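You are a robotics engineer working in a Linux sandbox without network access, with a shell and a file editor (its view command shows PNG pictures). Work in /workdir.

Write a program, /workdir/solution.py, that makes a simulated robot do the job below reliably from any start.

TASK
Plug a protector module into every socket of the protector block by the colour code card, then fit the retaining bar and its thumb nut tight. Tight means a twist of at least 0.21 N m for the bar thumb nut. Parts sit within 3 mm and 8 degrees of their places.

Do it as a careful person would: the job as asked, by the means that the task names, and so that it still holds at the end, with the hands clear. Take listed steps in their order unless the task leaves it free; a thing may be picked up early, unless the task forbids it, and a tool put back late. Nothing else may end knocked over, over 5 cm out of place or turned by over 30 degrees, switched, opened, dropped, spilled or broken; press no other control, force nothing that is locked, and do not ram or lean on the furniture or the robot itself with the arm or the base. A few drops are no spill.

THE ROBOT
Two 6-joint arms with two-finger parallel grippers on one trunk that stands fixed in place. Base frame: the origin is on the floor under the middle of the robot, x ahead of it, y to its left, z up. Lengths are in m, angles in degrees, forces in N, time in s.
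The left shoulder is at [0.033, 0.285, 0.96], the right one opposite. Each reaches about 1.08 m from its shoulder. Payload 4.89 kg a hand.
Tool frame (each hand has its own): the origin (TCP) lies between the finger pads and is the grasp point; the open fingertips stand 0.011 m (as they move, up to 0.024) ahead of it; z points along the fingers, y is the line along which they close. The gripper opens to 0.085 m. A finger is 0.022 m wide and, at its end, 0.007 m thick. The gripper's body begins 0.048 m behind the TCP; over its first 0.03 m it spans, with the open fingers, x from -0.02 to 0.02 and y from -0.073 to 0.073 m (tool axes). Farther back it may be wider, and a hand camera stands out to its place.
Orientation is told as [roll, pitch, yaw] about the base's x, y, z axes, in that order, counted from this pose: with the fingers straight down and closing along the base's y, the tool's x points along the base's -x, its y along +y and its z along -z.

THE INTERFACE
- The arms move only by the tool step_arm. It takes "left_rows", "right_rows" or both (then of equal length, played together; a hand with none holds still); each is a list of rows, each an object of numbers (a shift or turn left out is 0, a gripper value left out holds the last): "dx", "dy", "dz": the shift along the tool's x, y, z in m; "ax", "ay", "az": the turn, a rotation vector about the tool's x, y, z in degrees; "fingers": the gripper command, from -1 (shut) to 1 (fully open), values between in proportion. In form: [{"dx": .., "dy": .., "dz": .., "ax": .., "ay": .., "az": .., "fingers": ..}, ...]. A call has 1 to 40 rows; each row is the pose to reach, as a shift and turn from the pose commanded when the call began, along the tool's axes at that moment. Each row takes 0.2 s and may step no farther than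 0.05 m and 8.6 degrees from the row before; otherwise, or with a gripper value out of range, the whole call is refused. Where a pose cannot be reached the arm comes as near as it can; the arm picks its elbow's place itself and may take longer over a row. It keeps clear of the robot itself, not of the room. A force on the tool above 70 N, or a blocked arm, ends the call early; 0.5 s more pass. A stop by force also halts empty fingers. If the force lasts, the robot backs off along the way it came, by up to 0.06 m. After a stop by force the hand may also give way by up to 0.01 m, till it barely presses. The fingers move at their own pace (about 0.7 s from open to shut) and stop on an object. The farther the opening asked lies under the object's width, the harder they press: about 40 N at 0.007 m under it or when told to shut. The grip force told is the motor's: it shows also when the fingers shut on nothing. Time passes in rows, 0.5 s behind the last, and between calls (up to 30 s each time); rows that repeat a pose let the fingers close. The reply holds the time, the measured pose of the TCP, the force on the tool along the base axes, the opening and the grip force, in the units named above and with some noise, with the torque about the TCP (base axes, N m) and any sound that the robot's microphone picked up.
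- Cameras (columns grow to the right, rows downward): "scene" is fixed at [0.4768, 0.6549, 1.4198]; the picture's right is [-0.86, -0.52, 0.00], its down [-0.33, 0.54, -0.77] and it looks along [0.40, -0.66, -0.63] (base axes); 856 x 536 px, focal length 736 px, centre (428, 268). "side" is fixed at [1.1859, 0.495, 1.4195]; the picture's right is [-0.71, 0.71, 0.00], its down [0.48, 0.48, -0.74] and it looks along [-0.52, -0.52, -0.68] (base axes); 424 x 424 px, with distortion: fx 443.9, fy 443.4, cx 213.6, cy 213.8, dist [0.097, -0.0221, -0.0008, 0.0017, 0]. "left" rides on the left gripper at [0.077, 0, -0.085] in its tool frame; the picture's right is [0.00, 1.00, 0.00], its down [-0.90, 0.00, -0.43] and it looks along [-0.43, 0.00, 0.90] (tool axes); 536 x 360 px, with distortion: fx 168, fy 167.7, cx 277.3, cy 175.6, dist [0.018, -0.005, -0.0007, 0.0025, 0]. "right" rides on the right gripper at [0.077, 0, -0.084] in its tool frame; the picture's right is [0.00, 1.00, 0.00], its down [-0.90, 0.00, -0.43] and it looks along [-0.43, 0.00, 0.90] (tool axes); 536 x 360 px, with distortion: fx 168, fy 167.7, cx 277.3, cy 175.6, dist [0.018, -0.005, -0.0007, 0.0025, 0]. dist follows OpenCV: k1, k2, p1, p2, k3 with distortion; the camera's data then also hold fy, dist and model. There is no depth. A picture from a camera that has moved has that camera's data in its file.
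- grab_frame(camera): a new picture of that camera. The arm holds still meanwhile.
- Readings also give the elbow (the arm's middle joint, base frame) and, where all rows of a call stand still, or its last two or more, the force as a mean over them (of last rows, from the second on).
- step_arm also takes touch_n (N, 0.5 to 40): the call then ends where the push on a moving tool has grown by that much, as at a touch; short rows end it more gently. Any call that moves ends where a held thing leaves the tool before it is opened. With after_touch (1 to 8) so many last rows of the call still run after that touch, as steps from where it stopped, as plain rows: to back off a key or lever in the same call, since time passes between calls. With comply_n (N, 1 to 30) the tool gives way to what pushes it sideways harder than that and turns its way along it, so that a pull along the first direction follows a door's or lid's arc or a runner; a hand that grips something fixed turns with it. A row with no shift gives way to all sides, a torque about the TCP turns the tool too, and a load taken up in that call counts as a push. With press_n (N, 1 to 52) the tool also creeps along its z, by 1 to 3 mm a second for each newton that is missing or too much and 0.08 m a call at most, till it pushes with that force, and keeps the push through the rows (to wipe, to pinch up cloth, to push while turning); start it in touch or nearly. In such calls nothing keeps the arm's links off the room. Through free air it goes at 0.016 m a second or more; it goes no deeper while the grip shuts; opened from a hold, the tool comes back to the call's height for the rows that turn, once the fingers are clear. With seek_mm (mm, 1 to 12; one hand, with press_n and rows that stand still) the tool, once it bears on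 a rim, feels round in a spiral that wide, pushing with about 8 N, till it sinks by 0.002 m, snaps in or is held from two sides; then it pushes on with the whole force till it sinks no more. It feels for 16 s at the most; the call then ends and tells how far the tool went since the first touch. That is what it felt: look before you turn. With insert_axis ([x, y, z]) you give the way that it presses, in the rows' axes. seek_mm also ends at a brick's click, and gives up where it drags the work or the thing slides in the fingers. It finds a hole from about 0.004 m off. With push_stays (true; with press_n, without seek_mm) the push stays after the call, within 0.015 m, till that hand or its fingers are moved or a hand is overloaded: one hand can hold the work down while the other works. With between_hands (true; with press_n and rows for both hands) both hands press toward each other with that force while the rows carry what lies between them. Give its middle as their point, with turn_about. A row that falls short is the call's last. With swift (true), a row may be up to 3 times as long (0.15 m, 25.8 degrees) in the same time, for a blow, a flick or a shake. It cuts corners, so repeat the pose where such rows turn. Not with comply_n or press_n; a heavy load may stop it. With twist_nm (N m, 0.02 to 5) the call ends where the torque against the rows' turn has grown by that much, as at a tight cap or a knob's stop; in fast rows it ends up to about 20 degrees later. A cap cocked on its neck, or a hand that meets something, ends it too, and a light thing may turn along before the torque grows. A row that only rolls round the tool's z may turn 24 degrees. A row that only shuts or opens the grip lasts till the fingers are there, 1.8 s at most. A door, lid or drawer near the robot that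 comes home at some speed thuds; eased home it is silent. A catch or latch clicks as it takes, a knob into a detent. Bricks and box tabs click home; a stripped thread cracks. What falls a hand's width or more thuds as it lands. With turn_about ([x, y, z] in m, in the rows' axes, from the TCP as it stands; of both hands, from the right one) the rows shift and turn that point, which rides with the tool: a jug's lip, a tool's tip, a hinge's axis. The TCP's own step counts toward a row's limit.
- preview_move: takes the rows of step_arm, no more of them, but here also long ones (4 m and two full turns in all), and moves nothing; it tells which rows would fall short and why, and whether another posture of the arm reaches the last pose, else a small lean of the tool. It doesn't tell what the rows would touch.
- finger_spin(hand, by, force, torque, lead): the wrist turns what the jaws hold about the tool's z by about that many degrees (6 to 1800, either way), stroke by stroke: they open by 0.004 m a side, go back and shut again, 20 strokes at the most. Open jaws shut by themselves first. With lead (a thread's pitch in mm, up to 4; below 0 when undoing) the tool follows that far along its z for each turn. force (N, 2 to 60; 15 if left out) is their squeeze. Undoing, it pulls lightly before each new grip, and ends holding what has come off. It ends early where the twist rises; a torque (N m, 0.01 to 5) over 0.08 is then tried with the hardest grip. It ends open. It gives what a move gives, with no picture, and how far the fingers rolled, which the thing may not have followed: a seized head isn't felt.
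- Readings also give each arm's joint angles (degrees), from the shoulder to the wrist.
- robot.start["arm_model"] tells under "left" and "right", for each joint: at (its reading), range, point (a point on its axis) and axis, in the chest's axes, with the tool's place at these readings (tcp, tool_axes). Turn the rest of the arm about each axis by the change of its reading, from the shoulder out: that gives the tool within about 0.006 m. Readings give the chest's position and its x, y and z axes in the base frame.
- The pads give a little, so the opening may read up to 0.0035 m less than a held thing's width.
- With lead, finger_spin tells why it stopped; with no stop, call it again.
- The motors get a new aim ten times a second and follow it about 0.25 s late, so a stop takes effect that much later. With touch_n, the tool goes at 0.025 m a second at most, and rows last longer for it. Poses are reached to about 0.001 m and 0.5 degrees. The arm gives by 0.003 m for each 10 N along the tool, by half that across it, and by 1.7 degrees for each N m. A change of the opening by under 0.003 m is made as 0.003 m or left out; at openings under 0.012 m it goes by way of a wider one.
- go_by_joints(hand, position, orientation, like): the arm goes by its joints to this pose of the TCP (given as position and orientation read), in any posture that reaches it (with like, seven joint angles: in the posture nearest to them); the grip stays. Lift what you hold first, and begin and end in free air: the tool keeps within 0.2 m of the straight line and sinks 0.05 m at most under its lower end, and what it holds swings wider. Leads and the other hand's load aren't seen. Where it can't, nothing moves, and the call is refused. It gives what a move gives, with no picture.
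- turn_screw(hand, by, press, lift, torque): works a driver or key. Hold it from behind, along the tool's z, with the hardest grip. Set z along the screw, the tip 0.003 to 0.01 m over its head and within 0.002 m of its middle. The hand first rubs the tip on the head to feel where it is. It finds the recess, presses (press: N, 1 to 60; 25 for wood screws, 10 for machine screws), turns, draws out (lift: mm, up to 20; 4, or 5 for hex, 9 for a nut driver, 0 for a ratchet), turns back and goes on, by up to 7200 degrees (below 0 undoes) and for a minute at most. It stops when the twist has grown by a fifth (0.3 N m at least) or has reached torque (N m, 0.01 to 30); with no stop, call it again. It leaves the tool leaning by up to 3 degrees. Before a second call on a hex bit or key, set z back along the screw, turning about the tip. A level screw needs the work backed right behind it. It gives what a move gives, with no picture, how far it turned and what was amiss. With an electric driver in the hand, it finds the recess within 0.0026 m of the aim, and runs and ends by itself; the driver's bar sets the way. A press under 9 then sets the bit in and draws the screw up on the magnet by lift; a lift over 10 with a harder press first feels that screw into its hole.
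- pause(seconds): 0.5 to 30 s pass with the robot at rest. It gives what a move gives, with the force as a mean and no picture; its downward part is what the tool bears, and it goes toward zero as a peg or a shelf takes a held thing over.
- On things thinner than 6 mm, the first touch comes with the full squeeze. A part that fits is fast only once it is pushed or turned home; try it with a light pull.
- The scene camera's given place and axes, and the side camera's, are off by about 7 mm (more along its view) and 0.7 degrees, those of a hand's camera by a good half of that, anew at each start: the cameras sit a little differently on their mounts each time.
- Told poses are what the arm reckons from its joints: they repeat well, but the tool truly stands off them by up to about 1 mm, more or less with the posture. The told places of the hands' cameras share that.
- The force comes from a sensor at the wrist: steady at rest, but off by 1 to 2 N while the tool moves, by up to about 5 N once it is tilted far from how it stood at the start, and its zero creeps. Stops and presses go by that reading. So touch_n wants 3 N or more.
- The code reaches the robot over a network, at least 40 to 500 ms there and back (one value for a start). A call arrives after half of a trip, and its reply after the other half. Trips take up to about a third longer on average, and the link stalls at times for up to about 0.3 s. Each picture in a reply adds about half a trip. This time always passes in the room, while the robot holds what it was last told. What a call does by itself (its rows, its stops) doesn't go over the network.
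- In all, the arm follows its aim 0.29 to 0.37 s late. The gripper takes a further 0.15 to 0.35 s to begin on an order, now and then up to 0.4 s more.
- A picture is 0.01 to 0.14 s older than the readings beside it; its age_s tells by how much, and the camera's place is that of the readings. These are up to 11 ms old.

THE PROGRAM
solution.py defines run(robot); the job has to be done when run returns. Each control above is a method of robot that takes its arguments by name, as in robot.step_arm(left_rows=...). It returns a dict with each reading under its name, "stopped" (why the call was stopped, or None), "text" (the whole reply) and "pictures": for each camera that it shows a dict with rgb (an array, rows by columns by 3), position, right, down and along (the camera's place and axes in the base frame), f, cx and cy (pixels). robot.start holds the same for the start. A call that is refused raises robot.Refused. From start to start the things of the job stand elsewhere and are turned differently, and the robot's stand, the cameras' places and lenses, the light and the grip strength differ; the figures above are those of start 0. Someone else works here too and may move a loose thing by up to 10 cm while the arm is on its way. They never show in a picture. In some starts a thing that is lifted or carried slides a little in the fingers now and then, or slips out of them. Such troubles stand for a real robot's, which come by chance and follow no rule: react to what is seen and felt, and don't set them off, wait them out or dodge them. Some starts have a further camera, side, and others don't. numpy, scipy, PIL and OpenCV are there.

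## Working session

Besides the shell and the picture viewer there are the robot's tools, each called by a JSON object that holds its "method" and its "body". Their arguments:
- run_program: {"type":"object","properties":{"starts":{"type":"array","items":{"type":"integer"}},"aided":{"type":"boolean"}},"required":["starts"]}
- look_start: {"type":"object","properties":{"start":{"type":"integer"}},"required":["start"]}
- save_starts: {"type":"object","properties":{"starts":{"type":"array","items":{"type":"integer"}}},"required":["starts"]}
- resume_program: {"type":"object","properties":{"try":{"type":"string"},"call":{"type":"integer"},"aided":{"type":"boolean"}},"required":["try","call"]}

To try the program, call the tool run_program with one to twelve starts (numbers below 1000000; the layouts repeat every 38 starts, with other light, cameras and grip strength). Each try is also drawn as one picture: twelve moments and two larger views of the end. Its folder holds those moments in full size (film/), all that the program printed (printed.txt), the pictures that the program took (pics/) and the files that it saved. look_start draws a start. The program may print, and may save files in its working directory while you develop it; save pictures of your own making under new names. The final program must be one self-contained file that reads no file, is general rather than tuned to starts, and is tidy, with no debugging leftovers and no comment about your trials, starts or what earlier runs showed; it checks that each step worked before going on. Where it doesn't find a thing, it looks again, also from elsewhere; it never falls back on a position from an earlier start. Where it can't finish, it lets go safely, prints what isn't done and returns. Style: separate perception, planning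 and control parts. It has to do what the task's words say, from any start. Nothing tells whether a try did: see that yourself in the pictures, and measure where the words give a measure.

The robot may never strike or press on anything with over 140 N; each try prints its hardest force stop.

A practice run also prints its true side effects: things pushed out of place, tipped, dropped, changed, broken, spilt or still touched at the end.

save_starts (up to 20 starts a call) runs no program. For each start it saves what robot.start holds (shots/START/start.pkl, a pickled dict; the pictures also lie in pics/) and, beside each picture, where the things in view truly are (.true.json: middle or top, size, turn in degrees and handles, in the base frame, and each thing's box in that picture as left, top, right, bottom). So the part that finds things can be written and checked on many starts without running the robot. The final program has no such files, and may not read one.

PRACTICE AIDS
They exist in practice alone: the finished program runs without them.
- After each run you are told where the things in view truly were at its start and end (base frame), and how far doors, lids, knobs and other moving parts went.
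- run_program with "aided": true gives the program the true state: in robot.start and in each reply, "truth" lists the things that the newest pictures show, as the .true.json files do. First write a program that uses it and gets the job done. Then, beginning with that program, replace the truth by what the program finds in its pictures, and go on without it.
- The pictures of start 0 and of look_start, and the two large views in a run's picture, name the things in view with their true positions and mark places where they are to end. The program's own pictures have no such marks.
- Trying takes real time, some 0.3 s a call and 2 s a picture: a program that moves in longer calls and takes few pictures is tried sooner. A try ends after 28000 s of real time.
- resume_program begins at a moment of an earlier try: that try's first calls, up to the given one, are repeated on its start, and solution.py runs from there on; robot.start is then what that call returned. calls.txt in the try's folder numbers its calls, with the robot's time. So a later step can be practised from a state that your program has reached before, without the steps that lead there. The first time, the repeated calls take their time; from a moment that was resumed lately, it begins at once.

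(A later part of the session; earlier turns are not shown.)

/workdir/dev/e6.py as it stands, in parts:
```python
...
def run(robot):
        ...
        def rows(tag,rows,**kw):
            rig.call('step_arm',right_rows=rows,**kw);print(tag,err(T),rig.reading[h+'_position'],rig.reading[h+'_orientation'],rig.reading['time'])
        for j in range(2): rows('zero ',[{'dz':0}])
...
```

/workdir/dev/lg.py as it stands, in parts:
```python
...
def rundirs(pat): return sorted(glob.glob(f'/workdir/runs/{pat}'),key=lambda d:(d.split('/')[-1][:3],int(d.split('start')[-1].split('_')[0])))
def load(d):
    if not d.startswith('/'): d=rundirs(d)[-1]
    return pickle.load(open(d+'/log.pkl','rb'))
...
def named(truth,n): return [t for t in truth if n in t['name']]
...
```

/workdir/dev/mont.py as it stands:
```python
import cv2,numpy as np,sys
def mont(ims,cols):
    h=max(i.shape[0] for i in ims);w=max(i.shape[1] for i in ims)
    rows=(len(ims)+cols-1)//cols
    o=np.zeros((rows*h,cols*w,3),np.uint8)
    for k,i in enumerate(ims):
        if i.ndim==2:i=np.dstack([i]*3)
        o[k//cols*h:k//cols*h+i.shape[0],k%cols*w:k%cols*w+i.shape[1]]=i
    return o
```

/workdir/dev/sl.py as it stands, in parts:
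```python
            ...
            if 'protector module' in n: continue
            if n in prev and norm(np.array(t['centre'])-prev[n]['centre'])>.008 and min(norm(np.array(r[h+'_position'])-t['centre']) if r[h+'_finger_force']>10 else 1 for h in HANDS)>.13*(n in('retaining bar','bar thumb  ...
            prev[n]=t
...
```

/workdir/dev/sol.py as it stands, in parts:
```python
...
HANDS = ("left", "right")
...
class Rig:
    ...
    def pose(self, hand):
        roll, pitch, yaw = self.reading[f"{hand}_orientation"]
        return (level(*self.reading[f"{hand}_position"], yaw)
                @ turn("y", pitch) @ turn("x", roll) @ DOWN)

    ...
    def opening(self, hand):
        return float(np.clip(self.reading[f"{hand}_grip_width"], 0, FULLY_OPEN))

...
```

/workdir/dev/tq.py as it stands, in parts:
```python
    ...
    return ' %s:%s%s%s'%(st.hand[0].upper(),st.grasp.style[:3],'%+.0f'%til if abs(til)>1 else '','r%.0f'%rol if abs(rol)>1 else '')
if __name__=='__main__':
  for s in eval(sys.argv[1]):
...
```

{"method": "run_program", "body": {"starts": [6,19,26,30,0,3,4,7,9,12,14,23], "aided": true}}

```text
start 6: the program ran to its end; ended at 999 s after 361 calls; force stops 0; side effects: none; picture: runs/012_start6/film.png
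truly, at the start (base frame, m): protector block middle [0.864, 0.21, 0.77], turned -84.0 degrees; retaining bar middle [1.012, -0.053, 0.753], turned -86.0 degrees; protector module middle [0.841, 0.013, 0.768], turned -90.0 degrees; protector module middle [0.883, -0.113, 0.768], turned -90.0 degrees; protector module middle [0.784, -0.006, 0.748], turned -136.0 degrees; protector module middle [0.883, -0.029, 0.768], turned -90.0 degrees; protector module middle [0.925, -0.071, 0.768], turned -90.0 degrees; protector module middle [0.794, -0.097, 0.748], turned 164.0 degrees; protector module middle [0.883, -0.071, 0.768], turned -90.0 degrees; protector module middle [0.841, -0.113, 0.768], turned -90.0 degrees; protector module middle [0.925, -0.113, 0.768], turned -90.0 degrees; protector module middle [0.944, 0.05, 0.748], turned 88.0 degrees; protector module middle [0.883, 0.013, 0.768], turned -90.0 degrees; protector module middle [0.959, -0.036, 0.748], turned 7.0 degrees; bar thumb nut middle [0.924, -0.189, 0.752], turned -139.0 degrees; module holder middle [0.883, -0.05, 0.75], turned -90.0 degrees
truly, at the end (base frame, m): protector block middle [0.864, 0.21, 0.77], turned -84.0 degrees; retaining bar middle [0.865, 0.21, 0.788], turned -84.0 degrees; protector module middle [0.84, 0.259, 0.779], turned -84.0 degrees; protector module middle [0.853, 0.123, 0.779], turned -84.0 degrees; protector module middle [0.891, 0.127, 0.779], turned 95.0 degrees; protector module middle [0.837, 0.293, 0.779], turned -84.0 degrees; protector module middle [0.844, 0.225, 0.779], turned 96.0 degrees; protector module middle [0.881, 0.229, 0.779], turned 96.0 degrees; protector module middle [0.885, 0.195, 0.778], turned -85.0 degrees; protector module middle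 [0.85, 0.157, 0.779], turned -85.0 degrees; protector module middle [0.888, 0.161, 0.779], turned -84.0 degrees; protector module middle [0.878, 0.263, 0.779], turned 96.0 degrees; protector module middle [0.875, 0.296, 0.779], turned -84.0 degrees; protector module middle [0.847, 0.191, 0.778], turned -84.0 degrees; bar thumb nut middle [0.864, 0.21, 0.804], turned -156.0 degrees

start 19: the program ran to its end; ended at 806 s after 304 calls; force stops 0; side effects: none; picture: runs/012_start19/film.png
truly, at the start (base frame, m): protector block middle [0.883, 0.255, 0.77], turned -90.0 degrees; retaining bar middle [1.005, -0.001, 0.753], turned -86.0 degrees; protector module middle [0.846, 0.078, 0.768], turned -97.0 degrees; protector module middle [0.872, -0.052, 0.768], turned -97.0 degrees; protector module middle [0.841, 0.037, 0.768], turned -97.0 degrees; protector module middle [0.883, 0.031, 0.768], turned -97.0 degrees; protector module middle [0.973, -0.019, 0.748], turned 0.0 degrees; protector module middle [0.836, -0.005, 0.768], turned -97.0 degrees; protector module middle [0.878, -0.01, 0.768], turned -97.0 degrees; protector module middle [0.847, -0.097, 0.748], turned 88.0 degrees; protector module middle [0.952, -0.061, 0.748], turned -14.0 degrees; protector module middle [0.93, 0.068, 0.768], turned -97.0 degrees; protector module middle [0.888, 0.073, 0.768], turned -97.0 degrees; protector module middle [0.925, 0.026, 0.768], turned -97.0 degrees; bar thumb nut middle [0.934, -0.133, 0.752], turned 48.0 degrees; module holder middle [0.88, 0.011, 0.75], turned -97.0 degrees
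truly, at the end (base frame, m): protector block middle [0.883, 0.255, 0.77], turned -90.0 degrees; retaining bar middle [0.882, 0.255, 0.788], turned -90.0 degrees; protector module middle [0.864, 0.306, 0.779], turned -90.0 degrees; protector module middle [0.864, 0.238, 0.779], turned -90.0 degrees; protector module middle [0.864, 0.204, 0.779], turned -90.0 degrees; protector module middle [0.864, 0.34, 0.779], turned -90.0 degrees; protector module middle [0.864, 0.272, 0.778], turned 90.0 degrees; protector module middle [0.902, 0.34, 0.779], turned -90.0 degrees; protector module middle [0.902, 0.238, 0.779], turned -90.0 degrees; protector module middle [0.902, 0.17, 0.779], turned 90.0 degrees; protector module middle [0.902, 0.204, 0.779], turned 90.0 degrees; protector module middle [0.864, 0.17, 0.779], turned -90.0 degrees; protector module middle [0.902, 0.272, 0.779], turned 90.0 degrees; protector module middle [0.902, 0.306, 0.779], turned -90.0 degrees; bar thumb nut middle [0.883, 0.255, 0.804], turned 97.0 degrees

start 26: the program ran to its end; ended at 966 s after 378 calls; force stops 0; side effects: none; picture: runs/012_start26/film.png
truly, at the start (base frame, m): protector block middle [0.883, 0.255, 0.77], turned -90.0 degrees; retaining bar middle [1.007, -0.003, 0.753], turned -90.0 degrees; protector module middle [0.838, 0.101, 0.748], turned 93.0 degrees; protector module middle [0.883, -0.063, 0.768], turned -90.0 degrees; protector module middle [0.841, 0.021, 0.768], turned -90.0 degrees; protector module middle [0.883, 0.021, 0.768], turned -90.0 degrees; protector module middle [0.925, -0.021, 0.768], turned -90.0 degrees; protector module middle [0.841, -0.021, 0.768], turned -90.0 degrees; protector module middle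 [0.883, -0.021, 0.768], turned -90.0 degrees; protector module middle [0.792, -0.025, 0.748], turned 129.0 degrees; protector module middle [0.925, -0.063, 0.768], turned -90.0 degrees; protector module middle [0.946, 0.1, 0.748], turned 113.0 degrees; protector module middle [0.883, 0.063, 0.768], turned -90.0 degrees; protector module middle [0.96, -0.001, 0.748], turned 179.0 degrees; bar thumb nut middle [0.914, -0.131, 0.752], turned 39.0 degrees
truly, at the end (base frame, m): protector block middle [0.883, 0.255, 0.77], turned -90.0 degrees; retaining bar middle [0.883, 0.256, 0.788], turned -90.0 degrees; protector module middle [0.902, 0.272, 0.779], turned 90.0 degrees; protector module middle [0.864, 0.238, 0.779], turned -91.0 degrees; protector module middle [0.864, 0.306, 0.779], turned -90.0 degrees; protector module middle [0.864, 0.34, 0.779], turned -90.0 degrees; protector module middle [0.902, 0.204, 0.779], turned -90.0 degrees; protector module middle [0.864, 0.204, 0.779], turned -90.0 degrees; protector module middle [0.902, 0.238, 0.779], turned -90.0 degrees; protector module middle [0.902, 0.17, 0.779], turned 90.0 degrees; protector module middle [0.864, 0.272, 0.779], turned 91.0 degrees; protector module middle [0.864, 0.17, 0.779], turned 90.0 degrees; protector module middle [0.902, 0.34, 0.779], turned -90.0 degrees; protector module middle [0.902, 0.306, 0.779], turned 90.0 degrees; bar thumb nut middle [0.883, 0.255, 0.804], turned 70.0 degrees

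start 30: the program ran to its end; ended at 948 s after 368 calls; force stops 0; side effects: none; picture: runs/012_start30/film.png
truly, at the start (base frame, m): protector block middle [0.863, 0.164, 0.77], turned 79.0 degrees; retaining bar middle [1.015, -0.095, 0.753], turned -88.0 degrees; protector module middle [0.806, -0.013, 0.748], turned -47.0 degrees; protector module middle [0.883, -0.163, 0.768], turned -90.0 degrees; protector module middle [0.841, -0.079, 0.768], turned -90.0 degrees; protector module middle [0.883, -0.079, 0.768], turned -90.0 degrees; protector module middle [0.925, -0.121, 0.768], turned -90.0 degrees; protector module middle [0.841, -0.121, 0.768], turned -90.0 degrees; protector module middle [0.883, -0.121, 0.768], turned -90.0 degrees; protector module middle [0.86, -0.214, 0.748], turned 57.0 degrees; protector module middle [0.947, -0.199, 0.748], turned 93.0 degrees; protector module middle [0.956, 0.002, 0.748], turned 91.0 degrees; protector module middle [0.883, -0.037, 0.768], turned -90.0 degrees; protector module middle [0.925, -0.079, 0.768], turned -90.0 degrees; bar thumb nut middle [0.854, -0.243, 0.752], turned -34.0 degrees; colour code card middle [1.006, 0.165, 0.79], turned -90.0 degrees
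truly, at the end (base frame, m): protector block middle [0.863, 0.164, 0.77], turned 79.0 degrees; retaining bar middle [0.864, 0.164, 0.788], turned -102.0 degrees; protector module middle [0.892, 0.21, 0.779], turned -101.0 degrees; protector module middle [0.835, 0.118, 0.779], turned -102.0 degrees; protector module middle [0.861, 0.251, 0.779], turned -102.0 degrees; protector module middle [0.848, 0.184, 0.779], turned 79.0 degrees; protector module middle [0.855, 0.218, 0.779], turned -102.0 degrees; protector module middle [0.828, 0.084, 0.779], turned -101.0 degrees; protector module middle [0.865, 0.077, 0.779], turned -101.0 degrees; protector module middle [0.872, 0.11, 0.779], turned -101.0 degrees; protector module middle [0.879, 0.143, 0.779], turned -101.0 degrees; protector module middle [0.885, 0.177, 0.779], turned 79.0 degrees; protector module middle [0.841, 0.151, 0.778], turned -101.0 degrees; protector module middle [0.899, 0.244, 0.778], turned -101.0 degrees; bar thumb nut middle [0.863, 0.164, 0.804], turned -65.0 degrees

start 0: the program ran to its end; ended at 613 s after 299 calls; force stops 1, the hardest at 70 N; side effects: prot module on the floor; prot thumb nut on the floor; picture: runs/012_start0/film.png
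truly, at the start (base frame, m): protector block middle [0.783, 0.155, 0.77], turned -90.0 degrees; retaining bar middle [0.917, -0.089, 0.753], turned -90.0 degrees; protector module middle [0.699, -0.012, 0.748], turned 179.0 degrees; protector module middle [0.783, -0.163, 0.768], turned -90.0 degrees; protector module middle [0.704, -0.111, 0.748], turned -9.0 degrees; protector module middle [0.783, -0.079, 0.768], turned -90.0 degrees; protector module middle [0.825, -0.121, 0.768], turned -90.0 degrees; protector module middle [0.741, -0.121, 0.768], turned -90.0 degrees; protector module middle [0.783, -0.121, 0.768], turned -90.0 degrees; protector module middle [0.741, -0.163, 0.768], turned -90.0 degrees; protector module middle [0.868, -0.146, 0.748], turned -17.0 degrees; protector module middle [0.857, 0.0, 0.748], turned -148.0 degrees; protector module middle [0.783, -0.037, 0.768], turned -90.0 degrees; protector module middle [0.825, -0.079, 0.768], turned -90.0 degrees; bar thumb nut middle [0.806, -0.239, 0.752], turned 76.0 degrees; module holder middle [0.783, -0.1, 0.75], turned -90.0 degrees
truly, at the end (base frame, m): protector block middle [0.783, 0.155, 0.77], turned -90.0 degrees; retaining bar middle [0.753, 0.163, 0.794], turned -90.0 degrees; protector module middle [0.754, 0.168, 0.772], turned 133.0 degrees; protector module middle [0.764, 0.07, 0.779], turned -91.0 degrees; protector module middle [0.789, 0.108, 0.774], turned -18.0 degrees; protector module middle [0.764, 0.24, 0.779], turned -90.0 degrees; protector module middle [0.693, 0.136, 0.75], turned 34.0 degrees; protector module middle [0.802, 0.24, 0.779], turned -90.0 degrees; protector module middle [0.802, 0.138, 0.779], turned -90.0 degrees; protector module middle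 [0.764, 0.104, 0.779], turned -90.0 degrees; protector module middle [0.868, -0.146, 0.748], turned -17.0 degrees; protector module middle [0.65, 0.47, 0.008], turned -61.0 degrees; protector module middle [0.764, 0.206, 0.779], turned -90.0 degrees; protector module middle [0.778, -0.101, 0.768], turned -90.0 degrees; bar thumb nut middle [0.704, -0.07, 0.012], turned 45.0 degrees; colour code card middle [0.896, 0.267, 0.79], turned -89.0 degrees

start 3: the program ran to its end; ended at 665 s after 304 calls; force stops 0; side effects: none; picture: runs/012_start3/film.png
truly, at the start (base frame, m): protector block middle [0.769, 0.187, 0.77], turned -101.0 degrees; retaining bar middle [0.888, -0.164, 0.753], turned -92.0 degrees; protector module middle [0.709, -0.011, 0.748], turned -165.0 degrees; protector module middle [0.783, -0.213, 0.768], turned -90.0 degrees; protector module middle [0.741, -0.129, 0.768], turned -90.0 degrees; protector module middle [0.783, -0.129, 0.768], turned -90.0 degrees; protector module middle [0.825, -0.171, 0.768], turned -90.0 degrees; protector module middle [0.741, -0.171, 0.768], turned -90.0 degrees; protector module middle [0.783, -0.171, 0.768], turned -90.0 degrees; protector module middle [0.693, -0.196, 0.748], turned -11.0 degrees; protector module middle [0.825, -0.213, 0.768], turned -90.0 degrees; protector module middle [0.834, -0.024, 0.748], turned -171.0 degrees; protector module middle [0.783, -0.087, 0.768], turned -90.0 degrees; protector module middle [0.825, -0.129, 0.768], turned -90.0 degrees; bar thumb nut middle [0.772, -0.289, 0.752], turned -81.0 degrees; colour code card middle [0.906, 0.115, 0.79], turned -90.0 degrees
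truly, at the end (base frame, m): protector block middle [0.769, 0.187, 0.77], turned -101.0 degrees; retaining bar middle [0.763, 0.198, 0.809], turned -87.0 degrees; protector module middle [0.736, -0.23, 0.768], turned -166.0 degrees; protector module middle [0.734, 0.107, 0.779], turned -101.0 degrees; protector module middle [0.76, 0.241, 0.778], turned -101.0 degrees; protector module middle [0.767, 0.274, 0.779], turned -101.0 degrees; protector module middle [0.752, 0.109, 0.774], turned -17.0 degrees; protector module middle [0.771, 0.1, 0.779], turned -102.0 degrees; protector module middle [0.753, 0.169, 0.774], turned -101.0 degrees; protector module middle [0.693, -0.196, 0.748], turned -11.0 degrees; protector module middle [0.778, 0.133, 0.779], turned 79.0 degrees; protector module middle [0.834, 0.12, 0.748], turned 177.0 degrees; protector module middle [0.741, 0.141, 0.779], turned -101.0 degrees; protector module middle [0.755, 0.14, 0.799], turned -103.0 degrees; bar thumb nut middle [0.828, -0.291, 0.752], turned -86.0 degrees; colour code card middle [0.906, 0.115, 0.79], turned -90.0 degrees

start 4: the program ran to its end; ended at 723 s after 341 calls; force stops 0; side effects: prot module on the floor; picture: runs/012_start4/film.png
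truly, at the start (base frame, m): protector block middle [0.783, 0.105, 0.77], turned -90.0 degrees; retaining bar middle [0.9, -0.16, 0.753], turned -90.0 degrees; protector module middle [0.685, -0.016, 0.748], turned 118.0 degrees; protector module middle [0.783, -0.213, 0.768], turned -90.0 degrees; protector module middle [0.741, -0.129, 0.768], turned -90.0 degrees; protector module middle [0.783, -0.129, 0.768], turned -90.0 degrees; protector module middle [0.862, -0.162, 0.748], turned -169.0 degrees; protector module middle [0.681, -0.141, 0.748], turned -111.0 degrees; protector module middle [0.783, -0.171, 0.768], turned -90.0 degrees; protector module middle [0.741, -0.213, 0.768], turned -90.0 degrees; protector module middle [0.825, -0.213, 0.768], turned -90.0 degrees; protector module middle [0.86, -0.11, 0.748], turned 9.0 degrees; protector module middle [0.8, -0.046, 0.748], turned -100.0 degrees; protector module middle [0.825, -0.129, 0.768], turned -90.0 degrees; bar thumb nut middle [0.832, -0.296, 0.752], turned -79.0 degrees; module holder middle [0.783, -0.15, 0.75], turned -90.0 degrees
truly, at the end (base frame, m): protector block middle [0.783, 0.105, 0.77], turned -90.0 degrees; retaining bar middle [0.77, 0.153, 0.805], turned -90.0 degrees; protector module middle [0.756, -0.133, 0.768], turned 124.0 degrees; protector module middle [0.764, 0.02, 0.779], turned -90.0 degrees; protector module middle [0.802, 0.02, 0.778], turned -90.0 degrees; protector module middle [0.764, 0.19, 0.778], turned -90.0 degrees; protector module middle [0.862, -0.162, 0.748], turned -169.0 degrees; protector module middle [0.826, -0.395, 0.008], turned 20.0 degrees; protector module middle [0.796, 0.14, 0.772], turned -95.0 degrees; protector module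 middle [0.764, 0.054, 0.779], turned -90.0 degrees; protector module middle [0.802, 0.054, 0.779], turned -90.0 degrees; protector module middle [0.799, 0.118, 0.79], turned 13.0 degrees; protector module middle [0.816, 0.09, 0.772], turned 175.0 degrees; protector module middle [0.764, 0.088, 0.779], turned -90.0 degrees; bar thumb nut middle [0.685, 0.103, 0.752], turned -164.0 degrees; colour code card middle [0.906, 0.115, 0.79], turned -90.0 degrees

start 7: the program ran to its end; ended at 527 s after 283 calls; force stops 0; side effects: none; picture: runs/012_start7/film.png
truly, at the start (base frame, m): protector block middle [0.783, 0.205, 0.77], turned -90.0 degrees; retaining bar middle [0.902, -0.081, 0.753], turned -89.0 degrees; protector module middle [0.702, -0.008, 0.748], turned 179.0 degrees; protector module middle [0.798, -0.088, 0.768], turned -88.0 degrees; protector module middle [0.754, -0.005, 0.768], turned -88.0 degrees; protector module middle [0.796, -0.004, 0.768], turned -88.0 degrees; protector module middle [0.839, -0.044, 0.768], turned -88.0 degrees; protector module middle [0.691, -0.094, 0.748], turned -133.0 degrees; protector module middle [0.797, -0.046, 0.768], turned -88.0 degrees; protector module middle [0.756, -0.089, 0.768], turned -88.0 degrees; protector module middle [0.84, -0.086, 0.768], turned -88.0 degrees; protector module middle [0.836, 0.04, 0.768], turned -88.0 degrees; protector module middle [0.794, 0.038, 0.768], turned -88.0 degrees; protector module middle [0.837, -0.002, 0.768], turned -88.0 degrees; bar thumb nut middle [0.731, -0.154, 0.752], turned 107.0 degrees; module holder middle [0.796, -0.025, 0.75], turned -88.0 degrees
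truly, at the end (base frame, m): protector block middle [0.783, 0.205, 0.77], turned -90.0 degrees; retaining bar middle [0.809, 0.133, 0.784], turned -87.0 degrees; protector module middle [0.702, -0.008, 0.748], turned 179.0 degrees; protector module middle [0.799, -0.026, 0.77], turned -99.0 degrees; protector module middle [0.764, 0.256, 0.779], turned -90.0 degrees; protector module middle [0.764, 0.29, 0.779], turned -90.0 degrees; protector module middle [0.746, 0.082, 0.764], turned 90.0 degrees; protector module middle [0.735, 0.185, 0.772], turned -140.0 degrees; protector module middle [0.796, -0.046, 0.768], turned -88.0 degrees; protector module middle [0.802, 0.29, 0.779], turned -90.0 degrees; protector module middle [0.699, 0.147, 0.748], turned -85.0 degrees; protector module middle [0.802, 0.256, 0.779], turned -90.0 degrees; protector module middle [0.764, 0.154, 0.779], turned -90.0 degrees; protector module middle [0.764, 0.12, 0.779], turned -90.0 degrees; bar thumb nut middle [0.811, -0.163, 0.752], turned 88.0 degrees; colour code card middle [0.906, 0.215, 0.79], turned -90.0 degrees

start 9: the program ran to its end; ended at 625 s after 322 calls; force stops 0; side effects: none; picture: runs/012_start9/film.png
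truly, at the start (base frame, m): protector block middle [0.783, 0.205, 0.77], turned -90.0 degrees; retaining bar middle [0.903, -0.036, 0.753], turned -89.0 degrees; protector module middle [0.736, 0.001, 0.768], turned -90.0 degrees; protector module middle [0.779, -0.125, 0.768], turned -90.0 degrees; protector module middle [0.737, -0.041, 0.768], turned -90.0 degrees; protector module middle [0.779, -0.041, 0.768], turned -90.0 degrees; protector module middle [0.863, -0.091, 0.748], turned 0.0 degrees; protector module middle [0.737, -0.083, 0.768], turned -90.0 degrees; protector module middle [0.779, -0.083, 0.768], turned -90.0 degrees; protector module middle [0.737, -0.125, 0.768], turned -90.0 degrees; protector module middle [0.821, -0.125, 0.768], turned -90.0 degrees; protector module middle [0.82, 0.001, 0.768], turned -90.0 degrees; protector module middle [0.778, 0.001, 0.768], turned -90.0 degrees; protector module middle [0.821, -0.041, 0.768], turned -90.0 degrees; bar thumb nut middle [0.786, -0.2, 0.752], turned 118.0 degrees; module holder middle [0.779, -0.062, 0.75], turned -90.0 degrees
truly, at the end (base frame, m): protector block middle [0.782, 0.205, 0.77], turned -90.0 degrees; retaining bar middle [0.783, 0.144, 0.801], turned -91.0 degrees; protector module middle [0.763, 0.256, 0.779], turned -90.0 degrees; protector module middle [0.791, -0.037, 0.77], turned 14.0 degrees; protector module middle [0.763, 0.154, 0.778], turned -90.0 degrees; protector module middle [0.764, 0.29, 0.779], turned -90.0 degrees; protector module middle [0.863, -0.091, 0.748], turned 0.0 degrees; protector module middle [0.801, 0.12, 0.779], turned -90.0 degrees; protector module middle [0.746, 0.164, 0.788], turned -91.0 degrees; protector module middle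 [0.744, 0.122, 0.788], turned -94.0 degrees; protector module middle [0.718, 0.192, 0.764], turned -91.0 degrees; protector module middle [0.802, 0.256, 0.779], turned -90.0 degrees; protector module middle [0.802, 0.29, 0.779], turned -90.0 degrees; protector module middle [0.82, -0.041, 0.768], turned -92.0 degrees; bar thumb nut middle [0.117, 0.113, 0.06], turned 47.0 degrees; colour code card middle [0.906, 0.215, 0.79], turned -90.0 degrees

start 12: the program ran to its end; ended at 640 s after 352 calls; force stops 1, the hardest at 70 N; side effects: none; picture: runs/012_start12/film.png
truly, at the start (base frame, m): protector block middle [0.833, 0.105, 0.77], turned -90.0 degrees; retaining bar middle [0.967, -0.184, 0.753], turned -95.0 degrees; protector module middle [0.816, -0.045, 0.748], turned 111.0 degrees; protector module middle [0.845, -0.221, 0.768], turned -92.0 degrees; protector module middle [0.805, -0.136, 0.768], turned -92.0 degrees; protector module middle [0.847, -0.137, 0.768], turned -92.0 degrees; protector module middle [0.888, -0.18, 0.768], turned -92.0 degrees; protector module middle [0.804, -0.178, 0.768], turned -92.0 degrees; protector module middle [0.846, -0.179, 0.768], turned -92.0 degrees; protector module middle [0.752, -0.197, 0.748], turned 99.0 degrees; protector module middle [0.887, -0.222, 0.768], turned -92.0 degrees; protector module middle [0.891, -0.096, 0.768], turned -92.0 degrees; protector module middle [0.849, -0.095, 0.768], turned -92.0 degrees; protector module middle [0.889, -0.138, 0.768], turned -92.0 degrees; bar thumb nut middle [0.851, -0.279, 0.752], turned -117.0 degrees; colour code card middle [0.956, 0.115, 0.79], turned -90.0 degrees
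truly, at the end (base frame, m): protector block middle [0.833, 0.105, 0.77], turned -90.0 degrees; retaining bar middle [0.793, -0.014, 0.767], turned -86.0 degrees; protector module middle [0.816, -0.045, 0.748], turned 111.0 degrees; protector module middle [0.814, 0.02, 0.779], turned -90.0 degrees; protector module middle [0.852, 0.02, 0.779], turned -90.0 degrees; protector module middle [0.74, 0.113, 0.75], turned 78.0 degrees; protector module middle [0.814, 0.122, 0.779], turned -90.0 degrees; protector module middle [0.814, 0.054, 0.779], turned -90.0 degrees; protector module middle [0.805, -0.202, 0.784], turned -92.0 degrees; protector module middle [0.836, 0.051, 0.785], turned 90.0 degrees; protector module middle [0.853, 0.054, 0.779], turned -90.0 degrees; protector module middle [0.854, -0.032, 0.755], turned 90.0 degrees; protector module middle [0.814, 0.156, 0.779], turned -90.0 degrees; protector module middle [0.75, 0.156, 0.748], turned 17.0 degrees; bar thumb nut middle [0.837, 0.153, 0.778], turned 85.0 degrees; module holder middle [0.846, -0.158, 0.75], turned -91.0 degrees

start 14: the program ran to its end; ended at 733 s after 372 calls; force stops 0; side effects: prot module on the floor; picture: runs/012_start14/film.png
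truly, at the start (base frame, m): protector block middle [0.783, 0.105, 0.77], turned -90.0 degrees; retaining bar middle [0.906, -0.17, 0.753], turned -89.0 degrees; protector module middle [0.689, -0.019, 0.748], turned 118.0 degrees; protector module middle [0.783, -0.213, 0.768], turned -90.0 degrees; protector module middle [0.741, -0.129, 0.768], turned -90.0 degrees; protector module middle [0.783, -0.129, 0.768], turned -90.0 degrees; protector module middle [0.855, -0.178, 0.764], turned 94.0 degrees; protector module middle [0.704, -0.161, 0.748], turned -154.0 degrees; protector module middle [0.783, -0.171, 0.768], turned -90.0 degrees; protector module middle [0.741, -0.213, 0.768], turned -90.0 degrees; protector module middle [0.825, -0.213, 0.768], turned -90.0 degrees; protector module middle [0.85, -0.051, 0.748], turned -123.0 degrees; protector module middle [0.771, -0.049, 0.748], turned -88.0 degrees; protector module middle [0.825, -0.129, 0.768], turned -90.0 degrees; bar thumb nut middle [0.771, -0.306, 0.752], turned -99.0 degrees; colour code card middle [0.906, 0.115, 0.79], turned -90.0 degrees
truly, at the end (base frame, m): protector block middle [0.783, 0.105, 0.77], turned -90.0 degrees; retaining bar middle [0.829, 0.006, 0.778], turned -90.0 degrees; protector module middle [0.78, 0.005, 0.796], turned 121.0 degrees; protector module middle [0.764, 0.02, 0.779], turned -90.0 degrees; protector module middle [0.802, 0.02, 0.778], turned -90.0 degrees; protector module middle [0.79, -0.258, 0.764], turned -88.0 degrees; protector module middle [0.855, -0.178, 0.764], turned 94.0 degrees; protector module middle [0.704, -0.161, 0.748], turned -154.0 degrees; protector module middle [0.764, 0.19, 0.779], turned -90.0 degrees; protector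 module middle [0.764, 0.054, 0.779], turned -90.0 degrees; protector module middle [0.802, 0.054, 0.779], turned -90.0 degrees; protector module middle [0.795, 0.088, 0.774], turned 50.0 degrees; protector module middle [0.814, 0.187, 0.01], turned -103.0 degrees; protector module middle [0.764, 0.088, 0.779], turned -90.0 degrees; bar thumb nut middle [0.756, 0.127, 0.776], turned -86.0 degrees; module holder middle [0.783, -0.15, 0.75], turned -90.0 degrees

start 23: the program ran to its end; ended at 719 s after 372 calls; force stops 0; side effects: none; picture: runs/012_start23/film.png
truly, at the start (base frame, m): protector block middle [0.733, 0.105, 0.77], turned -90.0 degrees; retaining bar middle [0.867, -0.149, 0.753], turned -92.0 degrees; protector module middle [0.637, -0.062, 0.748], turned 62.0 degrees; protector module middle [0.751, -0.249, 0.748], turned 87.0 degrees; protector module middle [0.637, -0.137, 0.748], turned 27.0 degrees; protector module middle [0.739, -0.118, 0.768], turned -93.0 degrees; protector module middle [0.779, -0.162, 0.768], turned -93.0 degrees; protector module middle [0.695, -0.158, 0.768], turned -93.0 degrees; protector module middle [0.737, -0.16, 0.768], turned -93.0 degrees; protector module middle [0.702, -0.252, 0.748], turned -179.0 degrees; protector module middle [0.777, -0.204, 0.768], turned -93.0 degrees; protector module middle [0.783, -0.078, 0.768], turned -93.0 degrees; protector module middle [0.741, -0.076, 0.768], turned -93.0 degrees; protector module middle [0.781, -0.12, 0.768], turned -93.0 degrees; bar thumb nut middle [0.781, -0.312, 0.752], turned -37.0 degrees; colour code card middle [0.856, 0.115, 0.79], turned -90.0 degrees
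truly, at the end (base frame, m): protector block middle [0.733, 0.105, 0.77], turned -90.0 degrees; retaining bar middle [0.704, 0.129, 0.793], turned -93.0 degrees; protector module middle [0.74, 0.013, 0.778], turned -17.0 degrees; protector module middle [0.751, -0.249, 0.748], turned 87.0 degrees; protector module middle [0.69, 0.165, 0.774], turned -148.0 degrees; protector module middle [0.714, 0.19, 0.779], turned -90.0 degrees; protector module middle [0.714, 0.122, 0.779], turned 90.0 degrees; protector module middle [0.714, 0.054, 0.779], turned -90.0 degrees; protector module middle [0.77, 0.182, 0.772], turned -103.0 degrees; protector module middle [0.731, 0.063, 0.774], turned 156.0 degrees; protector module middle [0.752, 0.054, 0.779], turned -90.0 degrees; protector module middle [0.752, 0.156, 0.779], turned -90.0 degrees; protector module middle [0.726, 0.159, 0.778], turned -90.0 degrees; protector module middle [0.714, 0.02, 0.779], turned -90.0 degrees; bar thumb nut middle [0.775, 0.1, 0.778], turned 126.0 degrees; colour code card middle [0.856, 0.115, 0.79], turned -90.0 degrees
```

```bash
cd /workdir/runs; for s in 0 3 4 7 9 12 14 23; do grep -h "WINDOW socket" 012_start$s/out.txt | sed -E 's/\([-0-9.]+,[-0-9.]+\)>//g'; done; for s in 0 3 4 7 9 12 14 23; do grep -h "WINDOW nut" 012_start$s/out.txt | sed -E 's/\([-0-9.]+,[-0-9.]+\)>//g'; done; for s in 6 19 26 30; do echo -n "$s: "; grep sunk 012_start$s/out.txt | awk '{printf "%s%s ", $6, ($7=="snap"?"s":"")}'; echo; done; grep -E "Trying|Traceback|limit" 012*/out.txt | cut -c1-170; grep -h DROP 012*/out.txt | awk '{print $2, $(NF-1), $NF}' | tr '\n' ';'
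```

```text
WINDOW socket  L:handle 10.6 10.4 9.3 9.1 9.0 9.4 10.4 10.4 10.5 10.6 10.6 9.9 9.8 10.2 10.6
WINDOW socket  L:handle 9.4 9.4 8.4 7.8 8.4 8.5 9.4 9.5 9.4 9.4 8.8 8.0 8.8 9.4 9.4
WINDOW socket  R:handle 9.1 9.0 8.9 8.9 7.8 7.8 7.6 7.9 9.1 9.0 9.2 8.6 8.4 9.1 9.2
WINDOW socket  L:handle+1 8.9 8.7 8.8 7.3 7.4 7.4 7.5 8.9 8.5 8.6 8.8 7.7 7.4 8.3 8.7
WINDOW socket  L:handle 8.7 8.7 8.5 7.4 7.2 7.3 7.4 8.8 8.7 8.7 8.6 7.8 7.4 8.5 8.7
WINDOW socket  R:handle 8.7 8.7 8.6 6.9 7.4 7.4 9.1 7.6 8.7 8.7 8.7 7.9 7.9 8.3 8.7
WINDOW socket  R:handle 9.0 9.0 8.9 8.6 7.5 7.7 8.2 7.9 7.8 9.2 9.1 7.7 8.0 8.7 9.1
WINDOW socket  R:handle 8.7 8.8 8.9 7.6 7.6 7.5 7.2 8.2 8.7 8.5 8.7 7.6 7.5 8.5 8.7
WINDOW nut  R:head-10 3.3 3.5 3.2 2.9 3.1 0.1 2.4 3.1 2.9 3.0 2.8
WINDOW nut  L:head-22 3.4 3.6 0.4 0.5 0.5 2.7 3.1 3.1 3.5 3.4 3.3
WINDOW nut  R:head-10 3.0 2.8 2.7 3.0 -0.1 -0.4 3.0 2.9 2.9 2.7 2.6
WINDOW nut  R:head-10 4.1 3.7 3.7 3.8 3.8 -0.3 2.5 2.9 2.8 2.9 2.5
WINDOW nut  R:head+2 2.9 2.8 2.9 2.9 3.0 0.3 -0.2 2.6 2.6 2.7 2.6
6: 0.4s -0.2s 0.5s 0.2s -0.1s -0.1s 0.3s 0.1s -0.0 0.1s 0.1 9.4 0.1s -0.8 0.3s -0.1 0.1s 0.5 -0.2 2.8 3.8 2.1 0.6 
19: 1.0s -0.2s 0.1s -0.1s -0.1s -0.1s -0.0s -0.4s 0.1s -0.2s -0.7 -0.0s -0.7 -0.3s -0.1 0.5 
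26: 0.0s -0.4s -0.6s -0.1s -0.4s -0.6s 4.3s -0.1s 5.7 -0.1 -0.2s 0.2 -0.5s 0.1 0.2s -0.2 -0.1s -0.1 2.9 2.6 4.0 0.0 
30: -0.7s -0.1s -0.4s -0.4s 8.9 8.6 -0.0s -0.1s -0.4s -0.4 -0.3s -0.5 -0.3s 0.0 -0.3s -0.3 -0.3s 0.9 0.2s 0.3 0.4 3.5 -0.1 
012_start0/out.txt:   #98 erform>place>insert>lower>feel>feel>play stopped in row 12 (left hand): the force on the tool passed its limit at 70 N (the readings are from af
012_start12/out.txt:   #142 erform>place>insert>lower>feel>feel>play stopped in row 13 (right hand): the force on the tool passed its limit at 70 N (the readings are from
012_start14/out.txt:Trying again: the left hand missed the red module.
012_start19/out.txt:Trying again: the module holder is not where it was.
012_start19/out.txt:Trying again: the retaining bar slipped out of the right hand.
012_start23/out.txt:Trying again: the black module slipped out of the left hand.
012_start23/out.txt:Trying again: the right hand missed the red module.
012_start26/out.txt:Trying again: the black module slipped out of the left hand.
012_start26/out.txt:Trying again: the module holder is not where it was.
012_start26/out.txt:Trying again: the retaining bar slipped out of the right hand.
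green 0.787] 26;blue 0.768] 90;black 0.772] 90;blue 0.75] 90;black 0.774] 90;retaining 0.794] 63;black 0.81] 90;red 0.784] 0;red 0.808] 6;blue 0.788] 0;blue 0.784] 34;thumb 0.778] 90;retaining 0.767] 2;black 0.796] 67;red 0.764] 0;black 0.764] 0;blue 0.781] 58;thumb 0.776] 0;retaining 0.778] 90;black 0.774] 90;black 0.778] 118;red 0.778] 61;black 0.774] 90;thumb 0.778] 90;retaining 0.793] 71;red 0.774] 90;black 0.768] 90;green 0.774] 90;blue 0.799] 56;blue 0.748] 90;retaining 0.809] 3;black 0.008] 90;black 0.768] 90;red 0.788] 0;black 0.772] 90;blue 0.79] 90;thumb 0.752] 180;retaining 0.805] 7;black 0.772] 90;blue 0.77] 90;green 0.788] 0;green 0.764] 128;retaining 0.784] 10;black 0.788] 0;blue 0.77] 90;red 0.788] 0;green 0.764] 0;thumb 0.06] 90;retaining 0.801] 3;
```

```bash
cd /workdir/runs; grep -h -A14 "route retaining bar \[ 1" 012_start19/out.txt | cut -c1-150 | head -24; echo; grep -h -A9 "route retaining bar \[ 1" 012_start26/out.txt | cut -c1-150| head -14; echo; grep -h -E "(held|sunk|confirm|took) thumb" 012_start{6,26,30}/out.txt | cut -c1-130; grep -h -E "sunk thumb" 011*/out.txt | cut -c1-100
```

```text
 #250 t549 route retaining bar [ 1.01 -0.    0.75] R:end+29r16>shelf L:end-12>block
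   #253 t557 confirm retaining bar 0.72/112 moved [-0.2  0.7  0.   0.   0.   0.1] err(0.2 -0.1 0.2 -0.0° tilt 0)
   #256 t563 closed in retaining bar 0.2
   #257 t565 took retaining bar 0.7 err(-0.8 -0.1 0.2 -0.0° tilt 0)
 #258 t567 route retaining bar [ 1.01 -0.    0.79]>shelf L:end-12>block
   #260 t569 confirm module holder 0.23/234 moved [ 5.3 -7.4  0.   0.   0.  -4.2] err(22.2 -0.1 0.2 -18.8° tilt 0)
Trying again: the module holder is not where it was.
   #261 ver>search>view>travel>glide>follow>play stopped in row 4 (right hand): the held thing left the tool; the commanded pose is now the measured o
Trying again: the retaining bar slipped out of the right hand.
 #270 t581 route retaining bar [ 0.84 -0.02  0.76] L:end>block
   #273 t596 confirm retaining bar 0.91/89 moved [ 0.2  0.8 -0.  -0.   0.  -0.2] err(-0.4 -0.4 0.2 -0.2° tilt 0)
   #275 t601 closed in retaining bar -0.6
   #276 t602 took retaining bar 0.4 err(-0.4 -0.4 0.2 -0.2° tilt 0)
 #277 t604 route retaining bar [ 0.84 -0.02  0.81]>block
   #279 t607 confirm protector block 0.90/157 moved [ 0.4 -0.5  0.   0.   0.  -0.1] err(-0.1 -0.5 0.2 0.1° tilt 0)
   #279 t607 held retaining bar 0.78/73 moved [ 0.  -0.3 -1.7 -0.1 -0.8  0.2] err(0.5 -0.3 -1.1 0.6° tilt 0)
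   #281 t612 sunk retaining bar -0.1  err(-0.1 -0.7 -0.9 0.0° tilt 0)
 #283 t616 route thumb nut [ 0.94 -0.13  0.74] L:head-30>block
   #285 t620 confirm thumb nut 0.83/78 moved [-1.8  0.4  0.   0.   0.   0. ] err(-0.5 -0.3 0.7 -48.0° tilt 0)

 #312 t685 route retaining bar [ 1.01 -0.    0.75] R:end+29r13>shelf L:end>block
   #315 t693 confirm retaining bar 0.64/110 moved [ 0.5  0.1  0.   0.   0.  -0.1] err(0.1 1.0 0.4 -0.0° tilt 0)
   #318 t700 closed in retaining bar 0.1
   #319 t701 took retaining bar 0.8 err(0.1 1.0 0.4 -0.0° tilt 0)
 #320 t703 route retaining bar [ 1.01 -0.    0.8 ]>shelf L:end>block
   #322 t705 confirm module holder 0.17/226 moved [ 0.9 -8.6  0.   0.   0.   5.9] err(28.4 10.4 0.4 -10.7° tilt 0)
Trying again: the module holder is not where it was.
   #323 ver>search>view>travel>glide>follow>play stopped in row 8 (right hand): the held thing left the tool; the commanded pose is now the measured o
Trying again: the retaining bar slipped out of the right hand.
 #332 t717 route retaining bar [0.9  0.   0.76] L:end>block
   #335 t732 confirm retaining bar 0.95/89 moved [-1.  -0.3  0.  -0.   0.   0.2] err(0.1 -1.0 0.4 -0.1° tilt 0)
   #337 t736 closed in retaining bar -0.1
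   #338 t738 took retaining bar 0.4 err(0.1 -0.0 0.4 -0.1° tilt 0)
 #339 t740 route retaining bar [0.9  0.   0.81]>block

   #329 t774 confirm thumb nut 0.77/76 moved [-0.6  0.1  0.   0.   0.   0. ] err(-0.6 1.0 0.4 -41.0° tilt 0)
   #332 t780 took thumb nut 0.5 err(-0.6 1.0 -0.6 -41.0° tilt 0)
   #335 t786 held thumb nut 0.68/69 moved [-0.4  0.   0.5  0.   0.9 -0. ] err(-1.5 0.5 0.5 -25.5° tilt 1)
   #337 t791 sunk thumb nut 2.8  err(-0.9 0.6 0.2 -26.1° tilt 1)
   #339 t792 held thumb nut 0.76/69 moved [-0.1 -0.  -0.1 -0.  -0.4  0.1] err(-0.6 0.3 0.9 -26.0° tilt 1)
   #341 t796 sunk thumb nut 3.8  err(-1.3 0.4 0.2 -26.1° tilt 1)
   #343 t798 held thumb nut 0.75/69 moved [ 1.8 -0.  -0.  -0.  -0.8  0. ] err(-0.4 1.3 -0.8 -26.1° tilt 1)
   #345 t801 sunk thumb nut 2.1  err(0.1 1.2 -0.5 -26.1° tilt 0)
   #347 t803 held thumb nut 0.76/69 moved [-1.9  0.   0.   0.   1.6  0.1] err(-1.6 0.4 0.3 -26.0° tilt 0)
   #349 t806 sunk thumb nut 0.6  err(-0.9 -0.2 0.0 -25.8° tilt 0)
   #354 t819 confirm thumb nut 0.83/71 moved [ 0.2 -0.1  0.   0.  -0.  -0. ] err(0.3 -0.2 -0.6 -26.3° tilt 0)
   #347 t755 confirm thumb nut 0.82/79 moved [-0.2 -0.5  0.   0.   0.   0. ] err(-0.7 0.4 0.9 -39.0° tilt 0)
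   #350 t761 took thumb nut 0.1 err(0.3 0.4 -0.1 -39.0° tilt 0)
   #353 t766 held thumb nut 0.76/69 moved [-0.3 -0.   0.2 -0.   0.5  0. ] err(-0.9 -0.1 0.5 -69.0° tilt 0)
   #355 t771 sunk thumb nut 2.9  err(-0.6 -0.3 0.8 -71.6° tilt 1)
   #357 t772 held thumb nut 0.76/69 moved [ 0.  -0.  -0.  -0.  -0.1  0.1] err(-0.6 -0.6 0.9 -71.6° tilt 1)
   #359 t775 sunk thumb nut 2.6  err(-0.2 -0.7 0.5 -71.6° tilt 1)
   #361 t776 held thumb nut 0.75/69 moved [-0.8 -0.  -0.1  0.   0.6  0.1] err(-0.8 -0.5 1.3 -71.5° tilt 1)
   #363 t779 sunk thumb nut 4.0  err(-1.1 -0.7 0.9 -71.0° tilt 1)
   #365 t781 held thumb nut 0.73/69 moved [ 2.4 -0.  -0.1 -0.  -1.8  0. ] err(0.5 0.4 0.6 -71.0° tilt 1)
   #367 t784 sunk thumb nut 0.0  err(0.6 0.2 -0.1 -71.7° tilt 0)
   #371 t789 confirm thumb nut 0.82/72 moved [ 0.2 -0.1  0.   0.   0.   0. ] err(0.0 0.1 -0.1 -71.9° tilt 0)
   #344 t742 confirm thumb nut 0.79/76 moved [-1.  -0.8  0.   0.   0.   0. ] err(-1.1 -1.5 0.7 34.0° tilt 0)
   #347 t748 took thumb nut 0.5 err(-1.1 -1.5 -0.3 34.0° tilt 0)
   #350 t753 held thumb nut 0.72/69 moved [-0.3  0.  -0.1  0.   0.2 -0. ] err(-0.3 -2.0 0.9 64.4° tilt 1)
   #352 t758 sunk thumb nut 3.5  err(-0.4 -2.5 0.2 64.4° tilt 0)
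   #354 t759 held thumb nut 0.78/69 moved [ 1.2  0.   0.   0.  -0.2 -0. ] err(0.5 -1.9 0.4 64.4° tilt 0)
   #356 t762 sunk thumb nut -0.1  err(1.0 -1.4 -0.4 65.9° tilt 0)
   #361 t774 confirm thumb nut 0.83/70 moved [-0.2  0.   0.  -0.   0.   0. ] err(-0.1 -0.8 -0.3 65.7° tilt 0)
   #334 t704 sunk thumb nut 0.5  err(0.7 -0.5 -0.1 41.2° tilt 0)
   #256 t585 sunk thumb nut 0.0  err(-1.7 -0.9 -0.4 12.0° tilt 0)
   #338 t878 sunk thumb nut 0.4  err(0.0 -0.5 0.4 71.8° tilt 0)
   #257 t603 sunk thumb nut 0.4  err(-0.4 -0.3 1.0 -57.1° tilt 0)
```

```bash
cd /workdir/dev; cat > tb.py <<'E'
from lg import *
def show(run,a,b,*names):
    L=load(run)
    for e in L:
        if e['kind']=='call' and a<=e['n']<=b:
            r=e['read'];h='right' if 'right_rows' in e['kw'] or e['kw'].get('hand')=='right' else 'left';P=np.array(r[h+'_position'])
            T=[min(named(r.get('truth',[]),n),key=lambda t:norm(t['centre']-P),default=None) for n in names]
            print(e['n'],e['where'].replace('>follow>play','').replace('>feel>play','')[-22:],h[0],(P*1e3).round(),'w%.1f'%(r[h+'_grip_width']*1e3),'g%.0f'%r[h+'_finger_force'],'F',np.round(r[h+'_force'],1),*[(t['centre'],t['yaw'],t['tilt']) for t in T if t])
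if __name__=='__main__': show(sys.argv[1],int(sys.argv[2]),int(sys.argv[3]),*sys.argv[4:])
E
python3 tb.py 012_start19 256 259 retaining holder; python3 tb.py 012_start26 318 321 retaining holder; for s in 6 30; do n=$(grep -m1 "took retaining" ../runs/012_start$s/out.txt | awk '{print substr($1,2)}'); python3 tb.py 012_start$s $n $((n+6)) retaining; done; python3 - <<'E'
from lg import *
L=load('012_start19')
for e in L:
    if e['kind']=='call' and e['n'] in (275,276,277,278): print(e['read']['left_force'],e['read']['left_moment'])
E
```

```text
256 ick>take>close_in>feel r [1008. -124.  773.] w37.6 g0 F [ 2.3  1.7 -1.2] ([1.005, -0.001, 0.753], -86.0, 0)
257 rm>pick>take>grip>play r [1008. -124.  773.] w28.7 g37 F [ 2.4  1.4 -1.3] ([1.006, -0.001, 0.753], -86.0, 0)
258 rm>pick>withdraw>glide r [1008. -124.  818.] w28.7 g37 F [ 2.5  1.4 -1.8] ([1.011, -0.003, 0.772], -89.0, 12)
259 ce>arrive>travel>glide r [ 799. -141.  844.] w28.4 g37 F [ 2.4  1.1 -2. ] ([0.833, -0.024, 0.794], -104.0, 15) ([0.85, 0.006, 0.75], -82.0, 0)
318 ick>take>close_in>feel r [1003. -123.  772.] w37.6 g0 F [-0.3  1.2 -0.2] ([1.007, -0.003, 0.753], -90.0, 0)
319 rm>pick>take>grip>play r [1003. -123.  772.] w28.8 g41 F [-0.3  1.1  0. ] ([1.007, -0.003, 0.753], -90.0, 0)
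320 rm>pick>withdraw>glide r [1003. -123.  818.] w28.8 g40 F [-0.5  0.2 -0.8] ([1.012, -0.006, 0.773], -92.0, 13)
321 ce>arrive>travel>glide r [ 824. -157.  842.] w28.8 g41 F [ 0.1  0.7 -0.1] ([0.841, -0.04, 0.795], -96.0, 15) ([0.846, -0.011, 0.75], -74.0, 0)
304 rm>pick>take>grip>play r [1014. -169.  773.] w28.8 g39 F [ 0.9 -1.4 -0.3] ([1.012, -0.053, 0.753], -86.0, 0)
305 rm>pick>withdraw>glide r [1014. -169.  818.] w28.8 g39 F [ 1.3 -1.4 -3. ] ([1.015, -0.054, 0.79], -87.0, 4)
306 ce>arrive>travel>glide r [ 821. -183.  842.] w28.8 g39 F [ 1.  -1.1 -2.2] ([0.83, -0.068, 0.812], -91.0, 5)
308 ce>arrive>travel>glide r [ 838. -165.  843.] w28.8 g39 F [ 0.6 -1.3 -1.9] ([0.848, -0.051, 0.81], -92.0, 6)
309 lace>insert>lower>feel r [ 838. -165.  788.] w28.8 g39 F [ 1.2 -1.5 -0.4] ([0.85, -0.05, 0.766], -93.0, 3)
310 lace>insert>lower>feel r [ 838. -166.  783.] w28.8 g39 F [ 1.2 -1.2  0.2] ([0.849, -0.05, 0.764], -92.0, 3)
320 rm>pick>take>grip>play r [1014. -213.  771.] w28.8 g36 F [ 0.1 -1.5  1.3] ([1.015, -0.095, 0.753], -88.0, 0)
321 rm>pick>withdraw>glide r [1013. -212.  816.] w28.8 g36 F [ 0.8 -1.1  0.5] ([1.014, -0.095, 0.797], -88.0, 0)
322 ce>arrive>travel>glide r [ 826. -236.  843.] w28.8 g35 F [ 1.  -1.6  0. ] ([0.828, -0.118, 0.826], -89.0, 1)
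324 ce>arrive>travel>glide r [ 840. -218.  841.] w28.8 g36 F [ 1.4 -1.5 -0.9] ([0.843, -0.1, 0.823], -90.0, 0)
325 lace>insert>lower>feel r [ 839. -217.  788.] w28.8 g36 F [ 0.4 -0.9  0.2] ([0.843, -0.1, 0.769], -90.0, 0)
326 lace>insert>lower>feel r [ 839. -218.  782.] w28.8 g36 F [ 1.3 -1.4  2.4] ([0.843, -0.1, 0.763], -90.0, 0)
[1.0, 0.1, 0.3] [-0.03, 0.17, 0.0]
[0.9, 0.7, 0.3] [-0.12, 0.15, -0.01]
[0.7, 0.0, -1.4] [0.1, 0.1, -0.02]
[0.7, -0.5, -1.5] [0.17, 0.11, 0.0]
```

```bash
cd /workdir/dev; cat > t.py <<'E'
from lg import *
for d in rundirs('01[012]*'):
    L=load(d);o=[];G={'left':[],'right':[]}
    for e in L:
        if e['kind']!='call':continue
        r=e['read']
        for h in HANDS:
            if r[h+'_finger_force']>20 and abs(r[h+'_grip_width']-.007)<.001:G[h].append(r[h+'_finger_force'])
            T=named(r.get('truth',[]),'retaining')
            if T and r[h+'_finger_force']>20 and .0275<r[h+'_grip_width']<.0295 and abs(norm((np.array(r[h+'_position'])-T[0]['centre'])[:2])-.113)<.014:
                o.append('%s%.0f:%.0f'%(h[0],r[h+'_finger_force'],(T[0]['centre'][2]-r[h+'_position'][2])*1e3) if 'take' in e['where'] else '%.0f'%((T[0]['centre'][2]-r[h+'_position'][2])*1e3))
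    print(d[-11:],*['%.0f'%np.median(v) for v in G.values() if v],'|',*o[:16])
E
python3 t.py
```

```text
/010_start1 31 31 | r31:-16 -16 -16 -16 -16
/010_start9 35 34 | r35:-16 -16 -16 -16 -6
010_start19 37 |
010_start20 27 |
/011_start0 |
/011_start1 31 31 | r31:-16 -17 -16 -16 -16
/011_start2 30 21 |
/011_start3 |
/011_start5 38 34 | r39:-19 -20 -20 -19 -19 -19
/011_start6 38 24 | r38:-21
011_start12 29 29 | r29:-18 -18 -17 -17 -17 -11 -8 -8
011_start19 36 |
011_start21 24 | l24:-22 r24:-22 r24:-21
011_start27 26 26 | r26:-19 -19 -19 -19 -19 l26:-19 -18 -18 -18 -19 -19
011_start30 36 36 |
011_start36 30 42 |
/012_start0 40 40 | r40:-16 -16 -16
/012_start3 36 36 | r36:-16 -17 -16
/012_start4 26 26 | r25:-16 -17 -16
/012_start6 38 38 | r39:-20 -27 -30 -33 -22 -19 l39:-15 -15 -15 -15 -15
/012_start7 33 33 | r34:-16 -17 -16
/012_start9 35 35 | r35:-15 -16 -16
012_start12 29 | r29:-14 -14 -22
012_start14 29 29 | r29:-16 -16 -16
012_start19 37 | r37:-20 -46 -50 l37:-21 -22 -22 -20 -20
012_start23 28 28 | r27:-16 -16 -22
012_start26 40 41 | r41:-19 -45 -47 l41:-16 -16 -16 -15 -15
012_start30 36 36 | r36:-18 -19 -17 -18 -19 -19 l36:-16 -16 -17 -16 -16
```

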